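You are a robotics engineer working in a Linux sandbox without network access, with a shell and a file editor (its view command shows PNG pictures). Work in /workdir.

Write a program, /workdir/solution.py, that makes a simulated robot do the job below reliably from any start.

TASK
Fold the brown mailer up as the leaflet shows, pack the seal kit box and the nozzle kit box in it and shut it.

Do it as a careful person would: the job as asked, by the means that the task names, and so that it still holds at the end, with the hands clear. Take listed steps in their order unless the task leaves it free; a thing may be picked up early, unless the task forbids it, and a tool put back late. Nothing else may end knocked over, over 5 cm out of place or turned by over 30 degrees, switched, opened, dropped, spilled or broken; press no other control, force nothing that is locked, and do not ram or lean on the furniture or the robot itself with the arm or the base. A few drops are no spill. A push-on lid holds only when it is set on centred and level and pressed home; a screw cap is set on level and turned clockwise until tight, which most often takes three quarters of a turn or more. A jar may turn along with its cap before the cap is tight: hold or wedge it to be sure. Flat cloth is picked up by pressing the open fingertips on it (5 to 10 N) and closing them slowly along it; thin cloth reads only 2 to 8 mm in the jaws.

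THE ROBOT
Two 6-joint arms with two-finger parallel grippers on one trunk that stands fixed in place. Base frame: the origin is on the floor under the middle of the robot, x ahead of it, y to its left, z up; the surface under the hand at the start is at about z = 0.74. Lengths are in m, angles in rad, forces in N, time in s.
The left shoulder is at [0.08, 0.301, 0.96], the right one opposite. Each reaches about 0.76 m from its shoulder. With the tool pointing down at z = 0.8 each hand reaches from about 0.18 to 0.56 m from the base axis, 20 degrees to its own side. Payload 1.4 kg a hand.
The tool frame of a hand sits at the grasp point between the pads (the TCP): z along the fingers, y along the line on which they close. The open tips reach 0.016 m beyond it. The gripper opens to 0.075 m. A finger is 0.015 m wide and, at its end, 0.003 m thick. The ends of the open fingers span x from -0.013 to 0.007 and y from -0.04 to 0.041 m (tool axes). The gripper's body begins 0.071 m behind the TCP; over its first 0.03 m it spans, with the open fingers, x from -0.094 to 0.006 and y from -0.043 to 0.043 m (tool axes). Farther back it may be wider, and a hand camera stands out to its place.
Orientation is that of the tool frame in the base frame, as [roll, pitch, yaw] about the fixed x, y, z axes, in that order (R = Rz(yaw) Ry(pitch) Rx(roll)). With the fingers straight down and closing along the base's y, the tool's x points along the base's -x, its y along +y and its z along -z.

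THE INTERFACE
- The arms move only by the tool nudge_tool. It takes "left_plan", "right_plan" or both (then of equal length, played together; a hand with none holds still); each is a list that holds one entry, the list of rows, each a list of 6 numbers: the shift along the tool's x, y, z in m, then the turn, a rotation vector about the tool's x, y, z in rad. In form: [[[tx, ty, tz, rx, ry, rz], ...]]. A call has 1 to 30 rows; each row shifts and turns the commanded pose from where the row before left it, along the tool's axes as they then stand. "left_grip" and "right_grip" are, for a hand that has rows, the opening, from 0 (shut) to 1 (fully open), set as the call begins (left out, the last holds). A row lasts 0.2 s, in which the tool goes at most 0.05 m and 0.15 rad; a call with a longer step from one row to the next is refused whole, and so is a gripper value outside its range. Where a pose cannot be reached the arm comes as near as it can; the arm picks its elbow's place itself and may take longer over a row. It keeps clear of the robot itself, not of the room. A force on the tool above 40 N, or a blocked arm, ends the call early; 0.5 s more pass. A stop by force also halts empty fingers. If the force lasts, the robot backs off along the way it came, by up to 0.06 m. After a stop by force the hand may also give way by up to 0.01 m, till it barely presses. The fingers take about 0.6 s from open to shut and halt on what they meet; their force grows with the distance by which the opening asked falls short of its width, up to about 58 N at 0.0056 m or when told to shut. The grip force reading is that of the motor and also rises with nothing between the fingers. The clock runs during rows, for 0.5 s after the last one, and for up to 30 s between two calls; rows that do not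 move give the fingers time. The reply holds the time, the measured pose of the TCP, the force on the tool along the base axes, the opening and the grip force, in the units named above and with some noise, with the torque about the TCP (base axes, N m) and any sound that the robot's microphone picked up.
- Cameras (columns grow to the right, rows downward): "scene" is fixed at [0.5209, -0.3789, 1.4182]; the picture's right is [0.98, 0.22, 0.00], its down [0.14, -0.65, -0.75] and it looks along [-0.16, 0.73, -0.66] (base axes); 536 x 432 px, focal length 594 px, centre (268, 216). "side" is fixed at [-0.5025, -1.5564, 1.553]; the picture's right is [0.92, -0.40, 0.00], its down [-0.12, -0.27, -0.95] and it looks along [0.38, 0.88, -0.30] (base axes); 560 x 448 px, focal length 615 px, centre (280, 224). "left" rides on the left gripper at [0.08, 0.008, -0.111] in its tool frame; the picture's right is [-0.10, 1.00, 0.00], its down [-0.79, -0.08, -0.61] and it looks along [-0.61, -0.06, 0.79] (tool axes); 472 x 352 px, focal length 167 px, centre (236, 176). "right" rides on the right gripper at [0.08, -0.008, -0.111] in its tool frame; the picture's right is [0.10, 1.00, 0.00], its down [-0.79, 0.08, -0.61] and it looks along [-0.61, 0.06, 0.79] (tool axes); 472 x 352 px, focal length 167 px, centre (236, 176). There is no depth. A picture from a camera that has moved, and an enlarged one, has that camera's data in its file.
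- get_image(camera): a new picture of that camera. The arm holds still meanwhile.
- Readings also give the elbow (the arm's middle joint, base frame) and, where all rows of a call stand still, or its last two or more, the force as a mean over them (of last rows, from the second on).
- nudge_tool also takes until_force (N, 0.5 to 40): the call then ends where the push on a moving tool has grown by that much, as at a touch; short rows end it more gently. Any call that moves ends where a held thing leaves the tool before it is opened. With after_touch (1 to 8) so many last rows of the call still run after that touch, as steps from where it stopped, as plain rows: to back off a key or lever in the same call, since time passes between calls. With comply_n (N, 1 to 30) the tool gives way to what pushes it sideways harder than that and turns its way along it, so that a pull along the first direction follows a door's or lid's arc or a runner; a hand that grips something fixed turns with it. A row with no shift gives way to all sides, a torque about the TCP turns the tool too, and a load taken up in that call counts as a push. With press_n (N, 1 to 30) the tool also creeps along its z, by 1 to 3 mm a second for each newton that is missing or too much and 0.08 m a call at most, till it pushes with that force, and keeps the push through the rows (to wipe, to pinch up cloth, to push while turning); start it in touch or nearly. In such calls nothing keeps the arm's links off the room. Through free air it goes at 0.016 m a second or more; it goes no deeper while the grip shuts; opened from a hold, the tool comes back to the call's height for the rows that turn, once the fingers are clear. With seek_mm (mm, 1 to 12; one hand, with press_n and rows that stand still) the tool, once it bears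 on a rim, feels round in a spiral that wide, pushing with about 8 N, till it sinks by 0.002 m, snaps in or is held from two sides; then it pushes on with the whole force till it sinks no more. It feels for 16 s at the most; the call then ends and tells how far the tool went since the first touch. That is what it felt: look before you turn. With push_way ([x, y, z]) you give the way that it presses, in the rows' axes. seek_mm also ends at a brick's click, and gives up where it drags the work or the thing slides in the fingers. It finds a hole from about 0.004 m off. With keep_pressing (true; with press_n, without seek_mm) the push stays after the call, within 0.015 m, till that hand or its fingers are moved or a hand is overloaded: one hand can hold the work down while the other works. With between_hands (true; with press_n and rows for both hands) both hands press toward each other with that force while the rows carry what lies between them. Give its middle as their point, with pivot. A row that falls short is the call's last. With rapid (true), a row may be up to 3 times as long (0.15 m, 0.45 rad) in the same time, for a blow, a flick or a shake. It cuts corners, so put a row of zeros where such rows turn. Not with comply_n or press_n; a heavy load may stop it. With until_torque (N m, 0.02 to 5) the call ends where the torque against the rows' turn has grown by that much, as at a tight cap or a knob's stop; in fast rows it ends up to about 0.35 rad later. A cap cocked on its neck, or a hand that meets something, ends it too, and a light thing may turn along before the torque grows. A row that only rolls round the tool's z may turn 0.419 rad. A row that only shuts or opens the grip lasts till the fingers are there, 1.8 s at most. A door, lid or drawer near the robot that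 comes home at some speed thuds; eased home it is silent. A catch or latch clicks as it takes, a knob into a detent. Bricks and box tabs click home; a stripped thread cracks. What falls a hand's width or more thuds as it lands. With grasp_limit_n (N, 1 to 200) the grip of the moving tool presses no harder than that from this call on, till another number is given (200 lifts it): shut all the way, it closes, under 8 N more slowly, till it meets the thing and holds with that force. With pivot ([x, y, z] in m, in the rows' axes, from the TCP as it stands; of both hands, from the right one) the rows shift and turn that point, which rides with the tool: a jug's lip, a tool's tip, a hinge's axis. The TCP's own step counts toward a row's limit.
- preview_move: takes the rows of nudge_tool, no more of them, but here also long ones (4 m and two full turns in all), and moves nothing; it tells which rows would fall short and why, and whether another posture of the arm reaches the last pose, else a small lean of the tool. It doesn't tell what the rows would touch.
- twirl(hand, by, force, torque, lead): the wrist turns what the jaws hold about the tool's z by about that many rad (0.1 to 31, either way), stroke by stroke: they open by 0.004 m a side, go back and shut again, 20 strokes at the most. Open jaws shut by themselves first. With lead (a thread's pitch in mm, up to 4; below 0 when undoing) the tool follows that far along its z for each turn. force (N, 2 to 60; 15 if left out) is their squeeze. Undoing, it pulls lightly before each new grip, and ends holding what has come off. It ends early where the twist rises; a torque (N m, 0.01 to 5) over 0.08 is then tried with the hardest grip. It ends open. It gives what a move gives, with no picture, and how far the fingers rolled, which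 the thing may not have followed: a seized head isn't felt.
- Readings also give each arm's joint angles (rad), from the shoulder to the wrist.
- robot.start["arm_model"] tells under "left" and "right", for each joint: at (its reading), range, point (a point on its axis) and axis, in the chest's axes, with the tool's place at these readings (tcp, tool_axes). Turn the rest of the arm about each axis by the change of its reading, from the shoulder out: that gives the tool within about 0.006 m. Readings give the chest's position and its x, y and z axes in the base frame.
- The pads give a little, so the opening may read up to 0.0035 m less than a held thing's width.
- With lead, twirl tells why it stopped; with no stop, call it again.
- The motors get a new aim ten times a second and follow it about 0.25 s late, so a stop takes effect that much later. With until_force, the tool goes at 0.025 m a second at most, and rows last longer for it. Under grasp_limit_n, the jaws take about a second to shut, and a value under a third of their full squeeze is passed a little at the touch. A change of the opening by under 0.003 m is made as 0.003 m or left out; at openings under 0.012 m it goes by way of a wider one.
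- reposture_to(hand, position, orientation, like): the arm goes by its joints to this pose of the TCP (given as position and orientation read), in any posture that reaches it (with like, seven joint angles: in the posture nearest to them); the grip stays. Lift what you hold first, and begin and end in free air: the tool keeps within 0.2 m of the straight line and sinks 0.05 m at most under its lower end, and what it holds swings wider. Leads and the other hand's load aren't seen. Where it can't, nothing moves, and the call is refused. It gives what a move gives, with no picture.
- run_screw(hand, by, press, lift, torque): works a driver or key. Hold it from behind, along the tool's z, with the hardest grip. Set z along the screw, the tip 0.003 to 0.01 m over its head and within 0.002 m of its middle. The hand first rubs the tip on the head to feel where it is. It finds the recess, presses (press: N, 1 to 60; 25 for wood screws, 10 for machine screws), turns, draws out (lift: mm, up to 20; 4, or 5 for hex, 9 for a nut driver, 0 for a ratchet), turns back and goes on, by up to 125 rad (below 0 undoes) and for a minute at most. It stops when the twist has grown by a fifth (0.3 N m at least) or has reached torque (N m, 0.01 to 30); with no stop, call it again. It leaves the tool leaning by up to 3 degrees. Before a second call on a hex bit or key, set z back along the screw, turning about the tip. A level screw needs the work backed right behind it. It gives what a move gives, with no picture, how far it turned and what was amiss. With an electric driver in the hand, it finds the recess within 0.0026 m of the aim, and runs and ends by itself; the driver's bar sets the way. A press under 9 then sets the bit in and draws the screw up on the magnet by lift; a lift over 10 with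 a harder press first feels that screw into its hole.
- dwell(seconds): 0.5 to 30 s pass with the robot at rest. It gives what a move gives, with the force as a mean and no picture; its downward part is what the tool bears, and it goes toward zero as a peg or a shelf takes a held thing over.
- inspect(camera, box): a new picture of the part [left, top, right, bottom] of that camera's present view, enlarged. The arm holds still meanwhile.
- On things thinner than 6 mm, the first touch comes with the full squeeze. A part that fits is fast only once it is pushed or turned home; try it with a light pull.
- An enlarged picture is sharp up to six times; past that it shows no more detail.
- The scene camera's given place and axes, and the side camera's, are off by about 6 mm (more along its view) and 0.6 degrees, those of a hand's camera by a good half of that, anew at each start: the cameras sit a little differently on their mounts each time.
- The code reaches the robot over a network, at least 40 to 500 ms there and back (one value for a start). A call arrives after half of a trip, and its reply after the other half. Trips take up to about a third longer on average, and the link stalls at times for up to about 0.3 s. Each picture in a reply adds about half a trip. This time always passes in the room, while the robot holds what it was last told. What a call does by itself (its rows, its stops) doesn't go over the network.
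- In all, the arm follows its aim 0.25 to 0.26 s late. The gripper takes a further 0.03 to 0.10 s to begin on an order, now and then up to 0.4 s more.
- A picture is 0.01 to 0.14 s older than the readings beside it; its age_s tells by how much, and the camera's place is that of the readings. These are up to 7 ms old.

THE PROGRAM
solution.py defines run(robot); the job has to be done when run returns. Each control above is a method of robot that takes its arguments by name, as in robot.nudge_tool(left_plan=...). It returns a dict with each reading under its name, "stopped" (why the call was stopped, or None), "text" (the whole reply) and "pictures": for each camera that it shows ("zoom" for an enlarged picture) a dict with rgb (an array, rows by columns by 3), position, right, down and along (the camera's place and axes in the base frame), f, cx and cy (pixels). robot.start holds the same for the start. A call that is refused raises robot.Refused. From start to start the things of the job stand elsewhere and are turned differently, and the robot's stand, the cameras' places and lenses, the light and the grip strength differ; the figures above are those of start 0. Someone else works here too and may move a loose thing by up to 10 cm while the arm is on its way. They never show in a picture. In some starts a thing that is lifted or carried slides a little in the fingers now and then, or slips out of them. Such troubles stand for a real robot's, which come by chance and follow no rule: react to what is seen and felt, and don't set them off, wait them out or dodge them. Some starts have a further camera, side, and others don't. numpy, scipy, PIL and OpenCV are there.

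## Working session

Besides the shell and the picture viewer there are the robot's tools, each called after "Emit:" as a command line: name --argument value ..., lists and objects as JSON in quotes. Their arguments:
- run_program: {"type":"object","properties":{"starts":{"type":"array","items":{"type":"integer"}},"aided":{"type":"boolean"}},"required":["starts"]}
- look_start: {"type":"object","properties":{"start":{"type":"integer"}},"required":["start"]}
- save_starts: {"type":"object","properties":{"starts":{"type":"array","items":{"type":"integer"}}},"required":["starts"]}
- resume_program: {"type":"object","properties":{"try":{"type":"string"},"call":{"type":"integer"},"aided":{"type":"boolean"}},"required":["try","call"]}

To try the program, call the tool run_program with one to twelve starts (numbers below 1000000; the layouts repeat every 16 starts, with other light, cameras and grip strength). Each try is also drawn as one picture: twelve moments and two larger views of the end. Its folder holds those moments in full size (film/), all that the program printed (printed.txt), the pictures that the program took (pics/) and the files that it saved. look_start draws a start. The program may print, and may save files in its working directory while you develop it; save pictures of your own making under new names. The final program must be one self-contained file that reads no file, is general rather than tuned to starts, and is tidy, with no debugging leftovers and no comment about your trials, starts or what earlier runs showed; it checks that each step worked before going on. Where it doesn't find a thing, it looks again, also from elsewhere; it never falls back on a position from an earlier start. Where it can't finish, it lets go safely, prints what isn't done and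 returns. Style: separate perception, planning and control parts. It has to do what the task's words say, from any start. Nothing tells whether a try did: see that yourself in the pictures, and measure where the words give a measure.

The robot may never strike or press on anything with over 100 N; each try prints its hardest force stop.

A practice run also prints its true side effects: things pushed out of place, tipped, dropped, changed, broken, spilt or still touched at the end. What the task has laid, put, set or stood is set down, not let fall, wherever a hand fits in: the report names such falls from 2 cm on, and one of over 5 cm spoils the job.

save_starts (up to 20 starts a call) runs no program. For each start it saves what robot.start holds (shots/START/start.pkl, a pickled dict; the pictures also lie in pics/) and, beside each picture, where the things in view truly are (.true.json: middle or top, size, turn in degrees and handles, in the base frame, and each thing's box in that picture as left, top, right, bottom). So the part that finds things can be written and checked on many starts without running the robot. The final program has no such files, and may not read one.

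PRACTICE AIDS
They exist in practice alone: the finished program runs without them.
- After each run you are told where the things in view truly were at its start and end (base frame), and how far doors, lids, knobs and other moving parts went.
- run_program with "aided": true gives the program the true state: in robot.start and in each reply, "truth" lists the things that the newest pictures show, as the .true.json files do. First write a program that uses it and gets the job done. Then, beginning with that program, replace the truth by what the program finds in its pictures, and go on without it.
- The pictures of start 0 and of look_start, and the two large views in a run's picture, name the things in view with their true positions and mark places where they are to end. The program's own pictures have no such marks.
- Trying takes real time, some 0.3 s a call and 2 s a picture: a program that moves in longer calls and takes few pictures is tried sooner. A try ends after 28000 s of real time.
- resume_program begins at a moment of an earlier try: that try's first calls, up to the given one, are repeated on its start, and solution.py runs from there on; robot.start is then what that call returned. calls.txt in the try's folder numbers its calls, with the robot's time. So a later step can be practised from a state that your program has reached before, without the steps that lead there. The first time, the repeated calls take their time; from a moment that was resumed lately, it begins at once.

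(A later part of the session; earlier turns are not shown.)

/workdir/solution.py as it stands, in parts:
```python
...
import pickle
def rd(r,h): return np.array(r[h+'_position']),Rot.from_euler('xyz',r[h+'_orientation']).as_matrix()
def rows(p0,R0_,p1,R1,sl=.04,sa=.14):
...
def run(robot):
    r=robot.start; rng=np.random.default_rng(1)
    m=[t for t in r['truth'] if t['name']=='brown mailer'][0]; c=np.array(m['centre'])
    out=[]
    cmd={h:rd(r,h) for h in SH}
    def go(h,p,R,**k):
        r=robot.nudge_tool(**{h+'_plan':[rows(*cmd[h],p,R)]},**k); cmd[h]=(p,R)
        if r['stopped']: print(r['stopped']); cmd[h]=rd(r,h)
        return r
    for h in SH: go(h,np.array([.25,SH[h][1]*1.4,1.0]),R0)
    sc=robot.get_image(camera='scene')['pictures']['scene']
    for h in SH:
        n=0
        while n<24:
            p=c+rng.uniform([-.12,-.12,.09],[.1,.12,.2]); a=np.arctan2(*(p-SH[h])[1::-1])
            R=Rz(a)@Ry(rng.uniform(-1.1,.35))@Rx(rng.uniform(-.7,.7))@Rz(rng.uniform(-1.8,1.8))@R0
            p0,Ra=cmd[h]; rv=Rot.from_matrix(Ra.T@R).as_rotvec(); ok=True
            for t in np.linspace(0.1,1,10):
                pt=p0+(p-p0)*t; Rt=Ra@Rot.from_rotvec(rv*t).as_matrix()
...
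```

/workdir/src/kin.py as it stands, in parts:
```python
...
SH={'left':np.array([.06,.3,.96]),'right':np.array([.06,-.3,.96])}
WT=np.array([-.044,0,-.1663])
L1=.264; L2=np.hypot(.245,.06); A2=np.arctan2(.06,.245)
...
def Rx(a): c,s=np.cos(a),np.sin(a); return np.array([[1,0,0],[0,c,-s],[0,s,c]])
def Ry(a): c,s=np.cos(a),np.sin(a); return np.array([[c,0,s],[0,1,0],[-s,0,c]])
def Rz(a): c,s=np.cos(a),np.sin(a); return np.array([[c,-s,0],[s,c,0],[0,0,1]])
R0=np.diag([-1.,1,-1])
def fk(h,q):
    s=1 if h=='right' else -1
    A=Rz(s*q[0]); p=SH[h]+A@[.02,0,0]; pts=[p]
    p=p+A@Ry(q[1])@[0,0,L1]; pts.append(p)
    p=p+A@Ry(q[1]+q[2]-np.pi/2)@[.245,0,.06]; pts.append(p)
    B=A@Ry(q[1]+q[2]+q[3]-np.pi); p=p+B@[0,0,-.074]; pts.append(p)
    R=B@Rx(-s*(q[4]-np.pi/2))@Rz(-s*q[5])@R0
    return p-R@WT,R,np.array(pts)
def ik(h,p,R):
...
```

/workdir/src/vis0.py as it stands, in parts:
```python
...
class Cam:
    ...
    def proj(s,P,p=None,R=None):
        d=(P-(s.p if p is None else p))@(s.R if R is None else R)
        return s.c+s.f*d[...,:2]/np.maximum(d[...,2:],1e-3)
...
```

```bash
cd /workdir; cat > w/t3.py <<'E'
import pickle,sys
exec(open('src/kin.py').read().split("if __name__")[0]); exec(open('src/vis0.py').read())
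np.set_printoptions(precision=2,suppress=True,linewidth=220)
D=pickle.load(open('w/cal.pkl','rb'))
def joints(h,q):
    s=1 if h=='right' else -1
    p,R,pts=fk(h,q); A=Rz(s*q[0]); B=A@Ry(q[1]+q[2]+q[3]-np.pi)
    ax=np.array([[0,0,s],A[:,1],A[:,1],A[:,1],-s*B[:,0],s*R[:,2]])
    org=np.array([SH[h],pts[0],pts[1],pts[2],pts[3],pts[3]])
    return p,R,ax,org
def grav(h,q):
    p,R,ax,o=joints(h,q)
    ms=[(1.2,(o[1]+o[2])/2,2),(1.0,(o[2]+o[3])/2,3),(.45,(o[3]+o[4])/2,4),(.4,o[4],5),(.7,p+R@[-.04,0,-.09],6)]
    t=np.zeros(6)
    for m,c,k in ms:
        t[:k]+=(np.cross(c-o[:k],[0,0,-9.81*m])*ax[:k]).sum(1)
    return t
def run(mode):
  print('==',mode)
  for (st,h),d in D.items():
    q=np.array([x[0] for x in d]); tau=np.array([grav(h,x) for x in q])
    def res(x):
        r=[]
        for qq,t,e in zip(q,tau,d):
            dq=x[:6].copy()
            if 'c' in mode: dq+=x[15:21]*t*.01
            if 'b' in mode: dq+=x[21:27]*np.tanh(t/.05)*.01
            p0,R0_,_=fk(h,qq); p,R,_=fk(h,qq+dq)
            cp=e[2].T@(e[3]-e[1])+x[6:9]; cR=e[2].T@e[4]@Rot.from_rotvec(x[9:12]).as_matrix()
            P=p+R@cp; RR=R@cR
            W=Rz(x[14]); c0=np.array([.39,-.06,.74]); Pt=W@(e[5]-c0)+c0+[x[12],x[13],0]; Rt=W@e[6]
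            if 'B' in mode: 
                W=Rot.from_rotvec(x[30:33]).as_matrix(); P=W@(P-SH[h])+SH[h]+x[27:30]; RR=W@RR
            tip=cR.T@-cp
            r.append(np.r_[(P+RR@tip-Pt-Rt@tip)*1000,Rot.from_matrix(RR@Rt.T).as_rotvec()*200])
        return np.r_[np.ravel(r),x[:6]/.05,x[6:9]/.005,x[9:12]/.01,x[12:14]/.0005,x[14]/.005,x[15:27]/3,x[27:33]/.01]
    s=least_squares(res,np.zeros(33)); r=s.fun[:len(d)*6].reshape(-1,6); x=s.x
    print(st,h,'rms',r.std(0),'off',np.degrees(x[:6]),'cam',x[6:9]*1000,np.degrees(x[9:12]),'m',x[12:15]*1000)
    if 'c' in mode: print('      c',x[15:21],'b',x[21:27],'B',x[27:33]*1000)
    if mode=='cb' and st==9 and h=='right': print(np.c_[r,tau,np.array([e[9] for e in d])])
run('');run('cb');run('cbB')
E
python3 w/t3.py
```

```text
== 
9 left rms [0.76 1.28 1.   0.77 0.54 0.62] off [-0.17 -0.23  0.89 -0.92 -0.81  0.24] cam [-1.06  1.01 -0.86] [ 0.19 -0.08 -0.11] m [ 0.27 -0.17 -4.27]
9 right rms [1.18 1.32 1.75 0.59 0.63 0.67] off [ 1.64 -0.58  1.15 -3.49  1.65 -0.27] cam [ 4.18  1.88 -6.76] [ 0.05 -0.04 -0.14] m [ 3.14  1.63 21.35]
8 left rms [0.89 0.79 0.75 0.71 0.91 0.54] off [ 1.56 -0.54  0.96 -2.72  2.24 -2.52] cam [ 3.21  0.49 -1.05] [0.   0.12 0.24] m [  0.4    0.24 -22.16]
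8 right rms [1.3  1.14 2.   0.72 0.61 0.78] off [ 1.1  -0.64  1.5  -3.06  1.27  2.13] cam [-1.08  3.18 -4.85] [-0.11  0.07  0.03] m [3.01 1.94 8.23]
12 left rms [1.02 1.4  1.2  0.98 1.02 0.78] off [-1.    0.53  0.24  1.19 -0.37 -0.11] cam [ 4.05  4.39 -2.94] [ 0.13 -0.06 -0.14] m [-1.31  0.89 17.63]
12 right rms [1.34 1.65 0.9  0.72 0.63 0.63] off [ 0.54  0.78 -0.93  2.3   3.96  0.32] cam [-2.2   3.15  1.37] [0.06 0.32 0.15] m [-2.62 -1.99  2.59]
== cb
9 left rms [0.69 1.   0.66 0.54 0.42 0.62] off [-0.19 -1.06  0.72 -0.97 -0.92  0.23] cam [-1.23  1.14  0.35] [ 0.3  -0.07 -0.1 ] m [ 0.1   0.03 -4.72]
      c [0.   0.15 0.03 0.01 0.45 0.01] b [-0.   -0.67  0.45  0.43  0.38  0.18] B [0. 0. 0. 0. 0. 0.]
9 right rms [1.06 1.13 1.1  0.78 0.84 0.68] off [ 1.62 -1.58  1.05 -3.33  1.66 -0.31] cam [ 3.73  2.12 -5.2 ] [ 0.05  0.03 -0.1 ] m [ 2.14  0.88 21.95]
      c [-0.    0.22  0.04 -0.29  0.68 -0.03] b [-0.   -0.99  0.66  0.36 -0.03 -0.14] B [0. 0. 0. 0. 0. 0.]
[[ 0.72 -0.78  1.1   0.47  0.52  1.4   0.    6.68  4.85  0.19 -0.11  0.01 -0.4  -0.1   0.2 ]
 [ 0.37 -0.16  1.4   0.62  0.93  0.33  0.    5.62  4.27  0.22 -0.34  0.01  0.4   1.5   0.1 ]
 [ 0.55 -0.85  0.84  0.44 -0.46 -0.18  0.    5.96  4.85  0.26 -0.16 -0.   -0.2   0.2  -0.9 ]
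 [-0.71  0.77 -2.04  0.22 -1.3  -0.43  0.    3.72  5.4   1.02  0.15 -0.02  0.2   0.7   0.1 ]
 [-1.12  0.78 -1.32 -1.33  0.91  0.29  0.    5.83  4.5  -0.27  0.26 -0.   -0.9   0.7   0.  ]
 [ 1.27  1.56  0.28 -0.55  1.53  1.58  0.   10.34  5.04  0.05 -0.14  0.01  0.3   0.1   0.7 ]
 [ 1.34 -1.01 -0.23 -0.05  1.6  -0.31  0.    9.76  4.98  0.13  0.3  -0.01  1.2   0.2  -0.4 ]
 [-2.01  0.18 -0.07  0.19 -0.3   0.84  0.    5.3   4.48  0.37  0.11 -0.01  0.9   0.3  -0.7 ]
 [ 0.81  2.1   2.97 -0.1   1.01  1.33  0.   10.2   4.84 -0.03 -0.12  0.01  0.5  -0.4   0.3 ]
 [ 0.7  -1.34 -0.17  0.96 -0.07 -0.13  0.    3.78  4.58  0.33 -0.17  0.01  0.4   0.8   0.4 ]
 [ 1.14  0.6  -0.21 -0.6   1.44 -0.54  0.    9.87  5.38  0.56 -0.07  0.01 -2.   -1.2  -0.9 ]
 [ 1.19 -1.64  0.29  1.27  0.31 -0.19  0.    5.03  5.26  0.62  0.08 -0.    1.5   1.5  -0.6 ]
 [ 0.25  0.38 -0.21 -0.65  1.39 -0.49  0.    8.67  4.78  0.19  0.2  -0.01 -1.7   0.3  -0.4 ]
 [ 0.36  0.77  1.59  0.06  0.1   0.49  0.    8.23  4.96  0.26 -0.08 -0.   -0.8  -1.4  -0.7 ]
 [-0.23  0.69 -0.37 -0.26  0.12 -0.22  0.    6.4   5.11  0.44  0.03 -0.01  1.3  -0.4  -0.1 ]
 [-0.81  1.52 -0.48  0.14  1.03  0.85  0.    9.91  4.86  0.2   0.33 -0.02 -1.2  -1.2   0.  ]
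 [-0.21 -1.33 -1.97  0.16 -0.81 -1.16  0.    3.38  5.4   0.79 -0.02  0.01 -0.4   1.    0.  ]
 [ 2.5   1.94 -1.44 -1.4   0.86 -0.06  0.   10.78  5.44  0.37  0.04 -0.01 -0.7  -1.1  -0.2 ]
 [-0.98  0.56  0.33  0.78 -0.16 -0.68  0.    6.19  4.7   0.93  0.03  0.01  0.5   1.   -1.1 ]
 [ 0.23  0.77  0.24  1.11 -0.    0.42  0.    5.56  5.26  0.66  0.02  0.01 -0.6  -0.6   0.  ]
 [-0.98 -0.79  0.13 -0.49 -0.86  0.17  0.    5.21  4.5   0.47  0.19  0.01  0.    0.4   0.3 ]
 [ 2.27  1.44  0.95 -1.17  1.99  0.2   0.   11.2   4.72 -0.27  0.15 -0.   -2.   -1.4   1.3 ]
 [ 1.13 -1.19 -0.14  1.54  0.04  0.32  0.    4.6   5.46  0.63 -0.21  0.02  1.    1.2  -0.3 ]
 [ 0.8  -1.43 -0.18  0.77  0.64  0.83  0.    5.92  4.99  0.43  0.06  0.   -1.1  -0.4  -0.4 ]]
8 left rms [0.82 0.74 0.54 0.52 0.53 0.48] off [ 1.56 -1.19  1.33 -2.79  2.14 -2.53] cam [3.06 0.59 0.37] [0.12 0.11 0.22] m [  0.3    0.35 -21.97]
      c [ 0.    0.13 -0.23  0.55  0.66  0.03] b [ 0.   -0.75  0.83  0.19  0.37 -0.01] B [0. 0. 0. 0. 0. 0.]
8 right rms [1.22 0.97 1.31 0.87 0.8  0.74] off [ 1.08 -1.63  1.44 -3.04  1.25  2.03] cam [-1.41  3.58 -3.6 ] [-0.1   0.12  0.06] m [2.04 1.18 9.86]
      c [ 0.    0.21  0.   -0.41  1.54 -0.07] b [-0.   -1.02  0.91  0.4  -0.2  -0.41] B [0. 0. 0. 0. 0. 0.]
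12 left rms [0.91 1.15 1.17 0.88 0.5  0.8 ] off [-1.04 -0.24 -0.4   1.49 -0.45 -0.18] cam [ 4.03  4.41 -0.78] [ 0.17 -0.07 -0.17] m [-1.26  0.85 17.2 ]
      c [ 0.    0.11  0.22  0.42 -0.05  0.02] b [-0.   -0.15 -0.25  0.38  0.35  0.21] B [0. 0. 0. 0. 0. 0.]
12 right rms [1.18 1.64 0.91 0.81 0.55 0.68] off [ 0.54  0.71 -0.83  2.09  3.9   0.38] cam [-2.12  3.    1.65] [0.1  0.24 0.07] m [-2.27 -1.71  1.95]
      c [ 0.   -0.03  0.01  0.52 -0.54 -0.02] b [-0.    0.44 -0.52  0.43  0.17 -0.17] B [0. 0. 0. 0. 0. 0.]
== cbB
9 left rms [0.71 0.97 0.5  0.52 0.37 0.46] off [-0.4  -0.81  0.69 -0.83 -1.16  0.36] cam [-1.2   1.42  0.25] [ 0.28 -0.1  -0.15] m [ 0.    0.   -0.32]
      c [ 0.    0.12 -0.02  0.16  0.58  0.01] b [-0.   -0.51  0.43  0.37  0.34  0.16] B [-1.77 -1.1  -0.81  1.98 -6.62  0.28]
9 right rms [0.61 0.87 0.44 0.37 0.35 0.55] off [ 0.2  -0.16 -0.13 -2.59  1.   -0.31] cam [ 3.89  2.37 -2.53] [ 0.08 -0.09 -0.16] m [ 0.03 -0.01  0.96]
      c [-0.    0.12 -0.04  0.7   1.05 -0.01] b [-0.   -0.1  -0.08  0.25  0.01  0.12] B [-12.86   2.66  -0.92  -2.29 -16.08   0.14]
8 left rms [0.81 0.73 0.54 0.46 0.5  0.43] off [ 0.24 -0.72  1.21 -3.03  2.04 -2.6 ] cam [3.11 0.7  0.74] [0.1  0.11 0.21] m [ 0.02  0.02 -1.36]
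      c [ 0.    0.08 -0.18  0.5   1.11  0.02] b [-0.   -0.45  0.76  0.2   0.3   0.02] B [-8.83 -7.39  2.28  0.27 -2.34 -0.17]
8 right rms [0.7  0.63 0.61 0.5  0.45 0.38] off [ 0.42 -0.04  0.34 -2.69  0.48  2.22] cam [-1.46  3.53 -1.83] [-0.05  0.04  0.03] m [0.02 0.   0.33]
      c [-0.    0.1  -0.02  0.47  1.24 -0.01] b [-0.   -0.02  0.22  0.23 -0.06  0.02] B [ -9.3   -1.9    0.28  -4.93 -19.04   0.3 ]
12 left rms [0.59 0.74 0.42 0.48 0.47 0.42] off [ 0.02 -0.5   1.05  1.41 -1.15  0.03] cam [ 3.83  4.6  -1.28] [ 0.11 -0.03 -0.17] m [-0.03 -0.01  1.19]
      c [ 0.    0.16 -0.14  0.81  2.08  0.01] b [ 0.   -0.32  0.66  0.24  0.2   0.15] B [ 10.74   2.67  -2.32  -0.33 -19.16  -0.01]
12 right rms [0.76 0.79 0.63 0.67 0.52 0.6 ] off [ 0.6  -0.21  0.25  1.86  3.54  0.62] cam [-2.34  1.93 -1.16] [0.03 0.32 0.22] m [-0.02 -0.02 -0.03]
      c [0.   0.11 0.03 0.28 0.35 0.01] b [ 0.   -0.13  0.16  0.34  0.1   0.5 ] B [  7.33   6.21  -2.28  -1.92 -12.31   0.42]
```

```bash
cd /workdir; cat > w/t4.py <<'E'
import pickle,sys
exec(open('src/kin.py').read().split("if __name__")[0]); exec(open('src/vis0.py').read())
from PIL import Image
m,sc,out=pickle.load(open('runs/005_start9/out.pkl','rb'))
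rows=[]
for o in out:
    if o[0].endswith('z'):
        rows.append(np.hstack([(255*(p['rgb']/255.)**.6).astype('u1') for p in o[1]])); print(o[1][0]['f'],o[1][0]['cx'],o[1][0]['cy'],o[1][0]['rgb'].shape)
Image.fromarray(np.vstack(rows)).save('w/a.png')
E
python3 w/t4.py
```

```text
560.5 236.0 221.3 (352, 472, 3)
560.5 236.0 221.3 (352, 472, 3)
```

View /workdir/w/a.png

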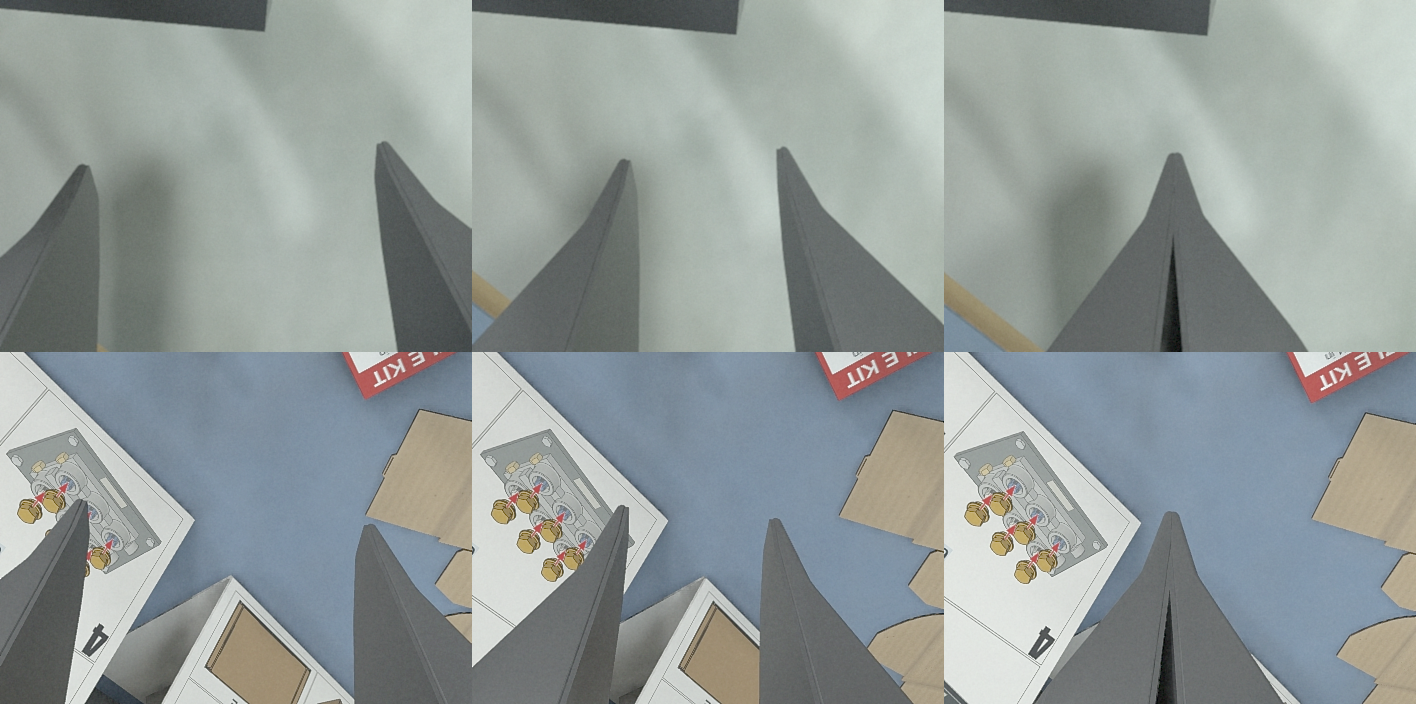

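```bash
cd /workdir; cat > w/t5.py <<'E'
import pickle,sys
exec(open('src/kin.py').read().split("if __name__")[0]); exec(open('src/vis0.py').read())
np.set_printoptions(precision=2,suppress=True,linewidth=220)
D=pickle.load(open('w/cal.pkl','rb'))
src=open('w/t3.py').read(); exec(src[src.index('def joints'):src.index('def run')])
def fk2(h,q,x):
    s=1 if h=='right' else -1
    A=Rot.from_rotvec(x['Br']).as_matrix()@Rz(s*q[0]); p=SH[h]+x['Bp']+A@[.02,0,0]
    A=A@Rx(x['tw'][0])
    p=p+A@Ry(q[1])@[0,x['L'][3],L1+x['L'][0]]
    p=p+A@Ry(q[1]+q[2]-np.pi/2)@[.245+x['L'][1],0,.06]
    B=A@Ry(q[1]+q[2]+q[3]-np.pi)@Rx(0)@Rz(x['tw'][1]); p=p+B@[0,0,-.074-x['L'][2]]
    R=B@Rx(-s*(q[4]-np.pi/2))@Rz(-s*q[5])@R0
    return p-R@WT,R
def run(name,sig):
  print('==',name); keys=list(sig); idx=np.cumsum([0]+[len(sig[k]) for k in keys]); S=np.concatenate([sig[k] for k in keys])
  for (st,h),d in D.items():
    q=np.array([x[0] for x in d]); tau=np.array([grav(h,x) for x in q]); dqs=np.sign(np.diff(q,axis=0,prepend=q[:1]))
    un=lambda v:{k:(v*S)[idx[i]:idx[i+1]] for i,k in enumerate(keys)}
    def res(v):
        x=un(v); r=[]
        for qq,t,e,mv in zip(q,tau,d,dqs):
            dq=x['o']+x['c']*t+x['b']*np.tanh(t/.03)+x['h']*mv+x['g']*(qq-q.mean(0))
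            p,R=fk2(h,qq+dq,x)
            cp=e[2].T@(e[3]-e[1])+x['cp']; cR=e[2].T@e[4]@Rot.from_rotvec(x['cr']).as_matrix()
            P=p+R@cp; RR=R@cR; tip=cR.T@-cp
            r.append(np.r_[(P+RR@tip-e[5]-e[6]@tip)*1000,Rot.from_matrix(RR@e[6].T).as_rotvec()*200])
        return np.r_[np.ravel(r)/.5,v]
    s=least_squares(res,np.zeros(len(S))); r=s.fun[:len(d)*6].reshape(-1,6)*.5; x=un(s.x)
    print(st,h[0],'rms',r.std(0),' '.join(f'{k}{np.round(x[k]*1000,1).tolist()}' for k in keys if max(sig[k])>1e-6 and k in show))
z=1e-9
base=dict(o=[.05]*6,c=[z,.002,.002,.006,.01,z],b=[z,z,z,.004,.004,.004],h=[z]*6,g=[z]*6,cp=[.004]*3,cr=[.006]*3,Bp=[.01]*3,Br=[.01,.01,z],L=[z]*4,tw=[z]*2)
show=['h','g','L','tw','Bp','Br']
run('h',{**base,'h':[.002]*6})
run('L',{**base,'h':[.002]*6,'L':[.003]*4,'tw':[.005]*2})
show=['g','Bp','Br','c','b']
run('g',{**base,'h':[.002]*6,'g':[.01]*6})
E
python3 w/t5.py
```

```text
== h
9 l rms [0.52 0.58 0.47 0.5  0.34 0.38] h[-2.5, -1.0, -1.1, -0.7, -1.4, -0.0] Bp[-3.3, -0.1, 0.2] Br[3.1, -5.9, -0.0]
9 r rms [0.5  0.74 0.39 0.39 0.33 0.49] h[-1.6, -0.8, -0.3, 0.1, 0.1, -0.2] Bp[-13.2, 2.5, -1.1] Br[-1.6, -18.2, 0.0]
8 l rms [0.75 0.61 0.52 0.47 0.51 0.46] h[-1.3, -0.1, -0.9, -1.0, -0.9, 0.1] Bp[-9.8, -7.5, 2.6] Br[0.6, -2.6, -0.0]
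8 r rms [0.71 0.51 0.58 0.47 0.43 0.34] h[-1.2, -0.1, -0.1, -0.4, -1.1, -0.2] Bp[-9.4, -2.3, 0.2] Br[-3.0, -23.1, -0.0]
12 l rms [0.48 0.47 0.43 0.47 0.46 0.31] h[-2.1, -0.8, -1.1, -0.3, -0.9, -0.4] Bp[10.3, 4.0, -2.1] Br[-0.6, -20.4, -0.0]
12 r rms [0.56 0.65 0.6  0.6  0.51 0.47] h[-2.4, -0.8, -1.4, -1.5, -1.0, -0.3] Bp[6.9, 5.8, -2.2] Br[0.4, -13.9, 0.0]
== L
9 l rms [0.54 0.54 0.44 0.48 0.32 0.37] h[-2.2, -0.9, -0.6, -0.4, -1.2, -0.1] Bp[-2.1, -1.7, -0.9] Br[4.6, -5.2, -0.0] L[-0.8, -2.0, 0.0, -0.2] tw[-0.7, -1.0]
9 r rms [0.41 0.59 0.38 0.35 0.31 0.5 ] h[-1.5, -0.7, -0.0, 0.3, 0.2, -0.1] Bp[-11.3, 3.4, -0.9] Br[-2.0, -15.4, -0.0] L[-1.6, -2.4, -0.1, 0.4] tw[-2.0, -1.1]
8 l rms [0.58 0.54 0.47 0.49 0.46 0.42] h[-1.0, 0.5, 0.5, -0.5, -0.7, 0.1] Bp[-8.3, -9.7, 3.2] Br[1.7, 0.1, 0.0] L[-2.8, -2.2, -0.1, 0.7] tw[3.2, 1.9]
8 r rms [0.53 0.38 0.59 0.45 0.43 0.35] h[-1.1, -0.1, 0.2, -0.3, -1.1, -0.3] Bp[-7.3, -0.9, -0.1] Br[-3.8, -20.4, -0.0] L[-1.6, -2.4, -0.9, -0.3] tw[-1.6, -2.8]
12 l rms [0.42 0.42 0.42 0.47 0.42 0.3 ] h[-1.9, -0.6, -0.8, -0.1, -0.9, -0.3] Bp[10.8, 2.9, -0.6] Br[1.1, -19.6, -0.0] L[-1.6, -0.5, 0.6, 0.2] tw[-0.2, -1.2]
12 r rms [0.46 0.5  0.6  0.54 0.48 0.43] h[-1.9, -0.4, -1.3, -1.8, -1.1, -0.5] Bp[9.4, 7.0, -2.0] Br[-0.3, -10.5, 0.0] L[-2.0, -2.0, -0.4, 0.1] tw[-2.5, -5.9]
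== g
9 l rms [0.54 0.56 0.44 0.46 0.32 0.37] c[-0.0, 0.1, 0.8, 1.9, 4.6, 0.0] b[0.0, -0.0, 0.0, 2.7, 1.6, -1.9] g[-1.8, 0.8, -6.2, -3.3, -1.9, -0.4] Bp[-3.1, -0.5, -0.4] Br[3.2, -5.7, -0.0]
9 r rms [0.43 0.59 0.37 0.36 0.31 0.48] c[-0.0, -0.3, -0.0, 2.7, -2.2, 0.0] b[0.0, -0.0, -0.0, 2.2, 1.3, -4.2] g[-5.5, 3.3, -7.1, -6.9, -4.6, -1.0] Bp[-13.4, 2.6, -0.8] Br[-2.1, -17.0, 0.0]
8 l rms [0.63 0.54 0.47 0.49 0.46 0.48] c[-0.0, -0.3, -1.6, 5.5, 3.7, -0.0] b[-0.0, 0.0, 0.0, 1.0, 1.7, -2.9] g[-4.3, -5.1, -9.9, -3.0, -5.9, -0.3] Bp[-10.0, -7.7, 2.6] Br[0.2, -2.6, 0.0]
8 r rms [0.56 0.4  0.55 0.5  0.42 0.38] c[0.0, -0.3, -0.1, 6.2, 1.9, -0.0] b[0.0, 0.0, 0.0, 2.0, 0.8, -2.8] g[-7.3, 2.0, -3.6, 2.3, -3.0, -0.2] Bp[-9.9, -2.5, 1.3] Br[-2.8, -22.6, -0.0]
12 l rms [0.44 0.39 0.41 0.43 0.45 0.31] c[-0.0, -0.3, -0.6, 5.9, -0.1, 0.0] b[-0.0, 0.0, 0.0, 1.5, 1.2, -0.7] g[0.6, 2.6, -8.0, -6.6, -10.7, 0.2] Bp[10.9, 3.3, -2.4] Br[-1.0, -20.7, 0.0]
12 r rms [0.51 0.53 0.59 0.58 0.52 0.52] c[0.0, -0.1, 0.3, 2.9, 6.8, -0.0] b[-0.0, -0.0, 0.0, 3.0, 1.5, -0.3] g[-4.6, 1.1, -5.5, -1.5, 1.9, 0.5] Bp[7.0, 5.8, -1.7] Br[0.1, -12.8, 0.0]
```

```bash
cd /workdir; cat > src/cal.py <<'E'
def grav(h,q):
    s=1 if h=='right' else -1
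    p,R,pts=fk(h,q); A=Rz(s*q[0]); B=A@Ry(q[1]+q[2]+q[3]-np.pi)
    ax=np.array([[0,0,s],A[:,1],A[:,1],A[:,1],-s*B[:,0],s*R[:,2]])
    o=np.array([SH[h],pts[0],pts[1],pts[2],pts[3],pts[3]])
    t=np.zeros(6)
    for m,c,k in [(1.2,(o[1]+o[2])/2,2),(1.0,(o[2]+o[3])/2,3),(.45,(o[3]+o[4])/2,4),(.4,o[4],5),(.7,p+R@[-.04,0,-.09],6)]:
        t[:k]+=(np.cross(c-o[:k],[0,0,-9.81*m])*ax[:k]).sum(1)
    return t
PRI=np.r_[[.05]*6,[.012]*3,[.015]*2,[.002]*2,[.001,.001,.003,.004],[.0015]*2,[.004]*3,[.006]*3]
MEAN=np.r_[[0]*6,[0]*3,0,-.012,-.0017,-.002,.0005,0,.004,.003,.002,.001,[0]*6]
HYS=np.array([.0018,.0006,.0006,.0006,.001,0])
class Model:
    def __init__(s,h): s.h=h; s.x=MEAN.copy(); s.tip=np.zeros(3)
    def true(s,q,x=None,t=None,mv=0):
        x=s.x if x is None else x; h=s.h; t=grav(h,q) if t is None else t
        q=q+x[:6]-HYS*mv; q[1:5]+=x[13:17]*(t[1:5]-[7,5,0,0]); q[3:5]+=x[17:19]*np.tanh(t[3:5]/.03)
        g=1 if h=='right' else -1
        A=Rx(x[9])@Ry(x[10])@Rz(g*q[0])
        B=A@Ry(q[1]+q[2]+q[3]-np.pi)
        p=SH[h]+x[6:9]+A@([.02,0,0]+Ry(q[1])@[0,0,L1+x[11]]+Ry(q[1]+q[2]-np.pi/2)@[.245+x[12],0,.06])+B@[0,0,-.074]
        R=B@Rx(-g*(q[4]-np.pi/2))@Rz(-g*q[5])@R0
        return p-R@(WT-s.tip),R
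    def cam(s,q,x=None,t=None,mv=0):
        x=s.x if x is None else x; p,R=s.true(q,x,t,mv)
        return p+R@(s.cp+x[19:22]-s.tip),R@s.cR@Rot.from_rotvec(x[22:25]).as_matrix()
    def fit(s,obs):
        """obs: (q, mv, cam p, cam R)"""
        T=[grav(s.h,o[0]) for o in obs]; tip=s.cR.T@-s.cp
        def res(v):
            r=[]
            for (q,mv,P,R),t in zip(obs,T):
                a,A=s.cam(q,MEAN+v*PRI,t,mv); r.append(np.r_[(a+A@tip-P-R@tip)*1000,Rot.from_matrix(A@R.T).as_rotvec()*200])
            return np.r_[np.ravel(r)/.6,v]
        r=least_squares(res,np.zeros(len(PRI))); s.x=MEAN+r.x*PRI
        return r.fun[:6*len(obs)].reshape(-1,6)*.6
    def command(s,p,R):
        """pose to command for the true pose"""
        cp,cR=p.copy(),R.copy()
        for _ in range(4):
            q,m=ik(s.h,cp,cR)
            a,A=s.true(q); b,B,_=fk(s.h,q); cp=b+p-a; cR=R@A.T@B
        return cp,cR,m
E
cat > w/t6.py <<'E'
import pickle,sys
for f in('kin','vis0','cal'): exec(open(f'src/{f}.py').read().split("if __name__")[0])
np.set_printoptions(precision=2,suppress=True,linewidth=220)
D=pickle.load(open('w/cal.pkl','rb')); S={}
for (st,h),d in D.items():
    m=Model(h); e=d[0]; m.cp=np.mean([e[2].T@(e[3]-e[1]) for e in d],0); m.cR=Rot.from_matrix([e[2].T@e[4] for e in d]).mean().as_matrix()
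    q=np.array([x[0] for x in d]); mv=np.sign(np.diff(q,axis=0,prepend=q[:1]))
    obs=[(e[0],v,e[5],e[6]) for e,v in zip(d,mv)]
    m.fit(obs[1:9]); tip=m.cR.T@-m.cp; E=[]
    for q_,v,P,R in obs[9:]:
        a,A=m.cam(q_,mv=v); E.append((a+A@tip-P-R@tip)*1000)
    r=m.fit(obs); print(st,h,'test8',np.sqrt((np.array(E)**2).mean(0)),'all',r.std(0),m.cp*1000)
    out=pickle.load(open(f'runs/005_start{st}/out.pkl','rb'))[2]
    z=[o[1] for o in out if o[0]==h+'z'][0][0]; c=Cam(z); g=cv2.GaussianBlur(c.rgb.astype('f4').max(2),(0,0),1)
    cp=m.cp+m.x[19:22]; cR=m.cR@Rot.from_rotvec(m.x[22:25]).as_matrix(); rays=[]
    for sg in(-1,1):
        u=c.proj(np.array([0,sg*.0386,.016]),cp,cR); ref=g[int(u[1])+45,int(u[0])-sg*-12 if 0 else int(u[0])+sg*8]
        M=(g<ref*1.5+8).astype('u1'); n,l=cv2.connectedComponents(M); M=l==l[int(u[1])+45,int(u[0])+sg*8]
        x0=int(u[0])-30; ys,xs=np.nonzero(M[:,x0:x0+60]); k=ys<ys.min()+3; t=np.array([xs[k].mean()+x0,ys.min()-.5])
        rays.append(cR@np.r_[(t-c.c)/c.f,1]); 
    a=np.linalg.lstsq(np.c_[-rays[0],rays[1]],[0,.0773,0],rcond=None)[0]
    print('   tip',(cp+(rays[0]*a[0]+rays[1]*a[1])/2)*1000)
    S[st,h]=(m.x,m.cp,m.cR)
pickle.dump(S,open('w/models.pkl','wb')); print(m.cR.round(4).tolist())
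E
python3 w/t6.py
```

```text
9 left test8 [0.94 0.82 0.74] all [0.54 0.55 0.47 0.48 0.26 0.33] [  80.46    7.99 -110.73]
   tip [ 6.25  0.56 12.52]
9 right test8 [0.63 0.62 0.67] all [0.41 0.6  0.43 0.36 0.32 0.48] [  80.74   -8.02 -110.91]
   tip [ 6.04 -0.33 12.96]
8 left test8 [1.28 0.92 0.69] all [0.61 0.55 0.49 0.47 0.48 0.47] [  80.5     7.87 -110.6 ]
   tip [ 1.1   5.08 31.87]
8 right test8 [0.97 0.64 0.82] all [0.61 0.41 0.57 0.45 0.44 0.38] [  80.16   -8.02 -110.46]
   tip [12.45 -3.32  3.91]
12 left test8 [0.69 0.6  0.49] all [0.4  0.39 0.41 0.41 0.47 0.31] [  80.33    7.87 -110.43]
   tip [ 6.41  0.15 13.8 ]
12 right test8 [0.7  0.72 0.65] all [0.47 0.54 0.6  0.59 0.52 0.48] [  79.86   -7.79 -110.29]
   tip [ 6.55 -0.29 11.68]
[[0.0987, -0.7872, -0.6088], [0.9951, 0.0784, 0.0601], [0.0004, -0.6117, 0.7911]]
```

```bash
cd /workdir; cat > src/rig.py <<'E'
import pickle,base64,zlib
np.set_printoptions(precision=1,suppress=True,linewidth=200)
LOG=open('log.txt','w')
def log(*a): print(*a,file=LOG,flush=True)
def unit(v): v=np.array(v,float); return v/np.linalg.norm(v)
def sind(a): return np.sin(np.radians(a))
def cosd(a): return np.cos(np.radians(a))
TIP=.015
def axes(z,x):
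    z=unit(z); x=unit(np.array(x,float)-z*(z@x)); return np.c_[x,np.cross(z,x),z]
def lerp(a,b,t):
    rv=Rot.from_matrix(a[1].T@b[1]).as_rotvec()
    return a[0]+(b[0]-a[0])*t,a[1]@Rot.from_rotvec(rv*t).as_matrix()
class Rig:
    def __init__(s,robot,st=None):
        s.robot=robot; s.r=robot.start; s.n=0; s.k=0
        if st: s.__dict__.update(st); s.k=0; return
        s.m={h:Model(h) for h in SH}; s.cmd={h:s.read(h) for h in SH}; s.goal={}
    def save(s,name):
        pickle.dump({k:v for k,v in s.__dict__.items() if k not in('robot','r')}|{'m':{h:m.__dict__ for h,m in s.m.items()}},open(name+'.st','wb')); log('SAVED',name,'call',s.n)
    def call(s,name,**k):
        r=getattr(s.robot,name)(**k); s.n+=1
        if 'left_position' in r: s.r=r
        return r
    def read(s,h): return np.array(s.r[h+'_position']),Rot.from_euler('xyz',s.r[h+'_orientation']).as_matrix()
    def q(s,h): return ik(h,*s.read(h))[0]
    def true(s,h): return s.m[h].true(s.q(h))
    def P(s,tip,z,x,off=(0,0,0)):
        R=s.M@axes(z,x); return s.Mp+s.M@np.array(tip,float)/1000-R@(np.array(off)/1000+[0,0,TIP]),R
    def tip(s,h):
        p,R=s.true(h); return (p+R[:,2]*TIP-s.Mp)@s.M*1000
    def move(s,left=None,right=None,v=.03,w=.14,hold=0,grip={},**kw):
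        paths={h:p for h,p in(('left',left),('right',right)) if p is not None}
        N=max(len(p) for p in paths.values()); out={h:[] for h in paths}
        cur={h:s.goal.get(h) or s.true(h) for h in paths}
        for i in range(N):
            nx={h:p[min(i,len(p)-1)] for h,p in paths.items()}
            n=max(max(np.linalg.norm(nx[h][0]-cur[h][0])/v,Rot.from_matrix(cur[h][1].T@nx[h][1]).magnitude()/w) for h in paths); n=max(1,int(np.ceil(n)))
            for j in range(n):
                for h in paths:
                    cp,cR,m=s.m[h].command(*lerp(cur[h],nx[h],(j+1)/n))
                    if m<0: log('UNREACHABLE',h,i,ik(h,cp,cR)[0]); raise RuntimeError('reach')
                    out[h].append((cp,cR))
            cur=nx
        for h in paths: out[h]+=[out[h][-1]]*hold
        T=len(out[h])
        for a in range(0,T,30):
            k=dict(kw)
            for h in paths:
                rows=[]
                for cp,cR in out[h][a:a+30]:
                    p0,Ra=s.cmd[h]; rv=Rot.from_matrix(Ra.T@cR).as_rotvec(); d=Ra.T@(cp-p0)
                    rv*=min(1,.149/(np.linalg.norm(rv)+1e-12)); d*=min(1,.049/(np.linalg.norm(d)+1e-12))
                    rows.append([*map(float,d),*map(float,rv)]); s.cmd[h]=(p0+Ra@d,Ra@Rot.from_rotvec(rv).as_matrix())
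                k[h+'_plan']=[rows]
                if h in grip and a==0: k[h+'_grip']=grip[h]
            r=s.call('nudge_tool',**k)
            extra=[l for l in r['text'].split('\n') if not l.startswith(('time','left_','right_','chest')) and 'joints allow' not in l]
            if extra: log('   !',extra)
            if r['stopped']:
                for h in paths: s.cmd[h]=s.read(h); s.goal[h]=None
                return r
        s.goal.update(cur); return r
    def info(s,lab=''):
        log(f'[{s.n}]',lab,*[f"{h[0].upper()} {s.tip(h)} F{np.array(s.r[h+'_contact_force'])@s.M} w{s.r[h+'_gripper_width']*1000:.1f}" for h in SH])
    def snap(s,lab,cams=('scene','side'),c=(0,30,40),half=.2):
        s.info(lab); ang={}
        for cam in cams:
            if cam in SH: r=s.call('get_image',camera=cam); im=r['pictures'][cam]['rgb']
            else:
                C=s.cams[cam]; P=s.Mp+s.M@np.array(c)/1000; u=C.proj(P); hw=C.f*half/np.linalg.norm(P-C.p); H,W=C.rgb.shape[:2]
                r=s.call('inspect',camera=cam,box=[int(max(0,u[0]-hw)),int(max(0,u[1]-hw*.8)),int(min(W,u[0]+hw)),int(min(H,u[1]+hw*.8))]); im=r['pictures']['zoom']['rgb']
            im=cv2.resize(im,(480,384),interpolation=cv2.INTER_AREA); cv2.putText(im,f'{s.n} {lab}',(4,18),0,.6,(255,255,0),2)
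            cv2.imwrite(f's{s.k:03d}.png',im[...,::-1]); s.k+=1
            for t in r.get('truth',[]):
                if 'now' in t: ang[''.join(w[0] for w in t['name'].split()[2:])]=t['now']
                if t['name']=='brown mailer': ang['M']=(*np.round((np.array(t['centre'])-s.Mp)@s.M*1000).tolist(),t['yaw'],t['tilt'])
        log('      ',{k:v for k,v in ang.items() if v})
def setup(robot):
    if STATE:
        st=pickle.loads(zlib.decompress(base64.b64decode(STATE))); ms={}
        for h,d in st['m'].items(): ms[h]=Model(h); ms[h].__dict__.update(d)
        st['m']=ms; g=Rig(robot,st); g.cams={k:Cam(p) for k,p in g.pics.items()}; return g
    g=Rig(robot)
    for h in SH: g.m[h].x,g.m[h].cp,g.m[h].cR=map(np.array,MODELS[h])
    t=[t for t in robot.start['truth'] if t['name']=='brown mailer'][0]
    g.M=Rz(np.radians(t['yaw'])); g.Mp=np.r_[t['centre'][:2],TZ]
    g.pics={k:{**p,'rgb':np.zeros(p['rgb'].shape[:2],bool)} for k,p in robot.start['pictures'].items()}
    g.cams={k:Cam(p) for k,p in g.pics.items()}
    return g
E
sed -i "s/if k not in('robot','r')/if k not in('robot','r','cams')/" src/rig.py
cat > mk.py <<'E'
#!/usr/bin/env python3
import sys,pickle,base64,zlib,py_compile
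# mk.py exp.py START [state-file]
src=''.join(open(f'/workdir/src/{f}.py').read().split("if __name__")[0] for f in('kin','vis0','cal','rig'))
S=pickle.load(open('/workdir/w/models.pkl','rb')); st=int(sys.argv[2])
src+='MODELS='+repr({h:[a.tolist() for a in S[st,h]] for h in('left','right')})+'\n'
src+='STATE='+(repr(base64.b64encode(zlib.compress(open(sys.argv[3],'rb').read()))) if len(sys.argv)>3 else 'None')+'\n'
open('/workdir/solution.py','w').write(src+open('/workdir/src/'+sys.argv[1]).read()); py_compile.compile('/workdir/solution.py',doraise=True)
E
cat > sh.py <<'E'
#!/usr/bin/env python3
import sys,glob,cv2,numpy as np
d=sorted(glob.glob('/workdir/runs/*'))[-1]; print(d)
try: print(open(d+'/log.txt').read()[-7000:])
except Exception as e: print(e)
f=sorted(glob.glob(d+'/s[0-9]*.png')); n=int(sys.argv[1]) if len(sys.argv)>1 else 4
if len(sys.argv)>2: f=eval('f['+sys.argv[2]+']')
if f:
    ims=[cv2.imread(x) for x in f]; ims+=[ims[0]*0]*(-len(ims)%n)
    im=np.vstack([np.hstack(ims[i:i+n]) for i in range(0,len(ims),n)]); k=min(1,1500/max(im.shape[:2]))
    cv2.imwrite('/workdir/w/a.png',cv2.resize((255*(im/255.)**.8).astype('u1'),None,fx=k,fy=k,interpolation=cv2.INTER_AREA))
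E
chmod +x mk.py sh.py
cat > src/x3.py <<'E'
def run(robot):
    g=setup(robot); P=g.P
    D=(0,0,-1)
    g.move(left=[P((-60,20,120),(.3,.2,-1),(0,-1,0))],right=[P((45,-130,120),(-.2,.5,-1),(1,0,0))],grip={'left':0,'right':0})
    g.move(left=[P((-60,20,15),(.3,.2,-1),(0,-1,0))],right=[P((45,-125,15),(-.0,.5,-1),(1,0,0))])
    for z in (8,6,4,2,0,-2,-4,-6):
        g.move(left=[P((-60,20,z),(.3,.2,-1),(0,-1,0))],right=[P((45,-125,max(z-2,-2)),(0,.5,-1),(1,0,0))],hold=2); g.info(z)
    g.save('down')
    for y in (-120,-117,-115,-113,-111,-109):
        g.move(right=[P((45,y,-1),(0,.5,-1),(1,0,0))],hold=2); g.info(y)
    g.snap('touch',c=(20,-80,20),half=.12)
    def arc(a,r=55): return P((45,-51.5-r*cosd(a),r*sind(a)),(0,.5,-1),(1,0,0))
    g.move(right=[arc(a,57) for a in(3,6,10,15,20)],v=.004); g.snap('20',c=(20,-80,20),half=.12)
    g.move(right=[arc(a,55) for a in(30,45,60,75,90)],v=.006); g.snap('90',c=(20,-80,20),half=.12)
    g.move(right=[P((45,-110,55),(0,.5,-1),(1,0,0))],v=.01); g.snap('rel',c=(20,-80,20),half=.12)
E
./mk.py x3.py 9
```

```text
(no output)
```

Emit:
run_program --starts '[9]' --aided true

```text
start 9: the program ran to its end; ended at 31 s after 27 calls; force stops 0; side effects: spares mailer is still touched; picture: runs/006_start9/film.png
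truly, at the start (base frame, m): brown mailer middle [0.389, -0.088, 0.741], turned -99.0 degrees; seal kit box middle [0.572, 0.161, 0.75], turned -174.0 degrees; brown mailer inside top [0.393, -0.089, 0.743], turned -99.0 degrees; nozzle kit box middle [0.255, -0.316, 0.75], turned -52.0 degrees; brown mailer right wall top middle [0.365, -0.241, 0.741], turned to -0.0 degrees (shut 90.0, open 0.0); brown mailer right inner wall middle [0.36, -0.275, 0.741], turned to -0.0 degrees (shut 90.0, open 0.0); brown mailer right front ear middle [0.292, -0.182, 0.741], turned to -0.0 degrees (shut 90.0, open 0.0); brown mailer right outer wall middle [0.371, -0.207, 0.741], turned to -0.0 degrees (shut 90.0, open 0.0); brown mailer right back ear middle [0.453, -0.207, 0.741], turned to 0.0 degrees (shut 90.0, open 0.0); brown mailer front wall middle [0.308, -0.075, 0.741], turned to 0.0 degrees (shut 90.0, open 0.0); inlet valve middle [0.182, -0.37, 0.753], turned -135.0 degrees; inlet valve middle [0.224, -0.412, 0.753], turned -110.0 degrees; brown mailer back wall middle [0.471, -0.101, 0.741], turned to -0.0 degrees (shut 90.0, open 0.0); inlet valve middle [0.267, -0.455, 0.753], turned -85.0 degrees; brown mailer right lid wing middle [0.536, -0.213, 0.741], turned to 0.0 degrees (shut 90.0, open 0.0); brown mailer left front ear middle [0.325, 0.031, 0.741], turned to -0.0 degrees (shut 90.0, open 0.0)
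truly, at the end (base frame, m): brown mailer middle [0.39, -0.089, 0.741], turned -99.0 degrees; seal kit box middle [0.572, 0.161, 0.75], turned -174.0 degrees; brown mailer inside top [0.394, -0.089, 0.743], turned -99.0 degrees; nozzle kit box middle [0.255, -0.316, 0.75], turned -52.0 degrees; brown mailer left outer wall middle [0.408, 0.03, 0.741], turned to 0.0 degrees (shut 90.0, open 0.0); brown mailer left back ear middle [0.487, 0.005, 0.742], turned to 0.0 degrees (shut 90.0, open 0.0); brown mailer front wall middle [0.308, -0.076, 0.742], turned to 0.0 degrees (shut 90.0, open 0.0); brown mailer back wall middle [0.472, -0.101, 0.741], turned to 0.0 degrees (shut 90.0, open 0.0); brown mailer left wall top middle [0.413, 0.065, 0.742], turned to -0.0 degrees (shut 90.0, open 0.0); brown mailer right front ear middle [0.293, -0.182, 0.742], turned to 0.0 degrees (shut 90.0, open 0.0); brown mailer left front ear middle [0.326, 0.03, 0.742], turned to 0.0 degrees (shut 90.0, open 0.0); brown mailer left inner wall middle [0.418, 0.098, 0.742], turned to -0.0 degrees (shut 90.0, open 0.0); brown mailer left lid wing middle [0.567, -0.015, 0.742], turned to 0.0 degrees (shut 90.0, open 0.0); brown mailer right outer wall middle [0.372, -0.207, 0.742], turned to 0.0 degrees (shut 90.0, open 0.0); brown mailer lid middle [0.552, -0.114, 0.742], turned to -0.0 degrees (shut 90.0, open 0.0); brown mailer right wall top middle [0.366, -0.242, 0.742], turned to -0.0 degrees (shut 90.0, open 0.0)
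truly, parts that move: brown mailer right wall top turns from 90 (shut) to 0 (open) degrees: -0 at the start, -0 to -0 on the way, -0 at the end; brown mailer right inner wall turns from 90 (shut) to 0 (open) degrees: -0 at the start, -0 to -0 on the way, -0 at the end; brown mailer right front ear turns from 90 (shut) to 0 (open) degrees: -0 at the start, -0 to -0 on the way, 0 at the end; brown mailer right outer wall turns from 90 (shut) to 0 (open) degrees: -0 at the start, -0 to -0 on the way, 0 at the end; brown mailer right back ear turns from 90 (shut) to 0 (open) degrees: 0 at the start, 0 to 0 on the way, 0 at the end; brown mailer front wall turns from 90 (shut) to 0 (open) degrees: 0 at the start, 0 to 0 on the way, 0 at the end; brown mailer back wall turns from 90 (shut) to 0 (open) degrees: -0 at the start, -0 to -0 on the way, 0 at the end; brown mailer right lid wing turns from 90 (shut) to 0 (open) degrees: 0 at the start, 0 to 0 on the way, 0 at the end
```

```bash
cd /workdir; ./sh.py
```

```text
/workdir/runs/006_start9
[3] 8 L [-58.7  20.1  11.4] F[-0.1 -1.2 -0.2] w0.0 R [  46.3 -126.2    6.5] F[-0.7  0.4  1.3] w0.0
[4] 6 L [-58.6  20.7  10.6] F[-0.2  0.9  0.8] w0.0 R [  47.2 -125.9    3.6] F[ 0.9 -0.4  0.4] w0.0
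[5] 4 L [-58.3  20.2   7.6] F[-0.3 -0.   0. ] w0.0 R [  46.5 -125.6    2. ] F[ 0.4 -0.6  0.3] w0.0
[6] 2 L [-59.   20.5   6.1] F[-0.6 -0.5  0.9] w0.0 R [  46.2 -125.5    1.2] F[ 0.8 -1.3  1.6] w0.0
[7] 0 L [-59.   20.7   4.7] F[ 0.2 -0.6  1.9] w0.0 R [  46.2 -125.4    1. ] F[ 0.6 -1.4  3.9] w0.0
[8] -2 L [-59.1  20.7   4.5] F[-0.5 -1.3  1.9] w0.0 R [  46.2 -125.4    1. ] F[0.6 0.1 3.9] w0.0
[9] -4 L [-59.3  20.9   4.4] F[-0.5 -0.3  3.6] w0.0 R [  46.2 -125.4    1. ] F[ 0.4 -0.6  3.6] w0.0
[10] -6 L [-58.9  20.6   4.1] F[-0.8  0.3  4.4] w0.0 R [  46.3 -125.4    1. ] F[ 1.8 -0.1  3.2] w0.0
SAVED down call 10
[11] -120 L [-58.9  20.7   4. ] F[0.6 0.2 4.2] w0.0 R [  46.6 -123.6    1. ] F[ 1.9 -3.2  3.3] w0.0
[12] -117 L [-58.8  20.7   4.2] F[-0.   0.7  4.2] w0.0 R [  46.1 -119.     0.9] F[ 0.2 -1.3  3.3] w0.0
[13] -115 L [-58.8  20.7   4.1] F[-1.3 -0.   4.7] w0.0 R [  46.1 -118.7    0.9] F[-0.  -3.   2.2] w0.0
[14] -113 L [-58.7  20.9   4.2] F[-0.5 -0.7  4.3] w0.0 R [  46.5 -114.6    1. ] F[ 1.4 -0.9  3.3] w0.0
[15] -111 L [-58.7  20.9   4.1] F[-0.5 -0.6  4.3] w0.0 R [  46.6 -114.3    0.9] F[ 1.2 -2.7  4.3] w0.0
[16] -109 L [-58.6  21.    4.1] F[-1.1  0.2  3.1] w0.0 R [  46.6 -114.     1. ] F[ 1.  -4.8  4.1] w0.0
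[16] touch L [-58.6  21.    4.1] F[-1.1  0.2  3.1] w0.0 R [  46.6 -114.     1. ] F[ 1.  -4.8  4.1] w0.0
       {'M': (-0.0, 1.0, 1.0, -99.0, 0)}
[19] 20 L [-58.6  21.    4.1] F[-0.2 -0.2  3.7] w0.0 R [  45.5 -107.9   17.5] F[-3.7 -0.5 -2.1] w0.0
       {'M': (1.0, 1.0, 1.0, -99.0, 0)}
[22] 90 L [-58.6  21.    4.1] F[-0.8 -0.3  4.3] w0.0 R [ 45.3 -52.2  56.3] F[ 0.4 -1.5 -0.2] w0.0
       {'M': (1.0, 1.0, 1.0, -99.0, 0)}
[25] rel L [-58.5  20.9   4.1] F[-0.3  0.2  4.3] w0.0 R [  44.3 -109.6   53.3] F[-1.6  2.1 -1.1] w0.0
       {'M': (1.0, 1.0, 1.0, -99.0, 0)}
```

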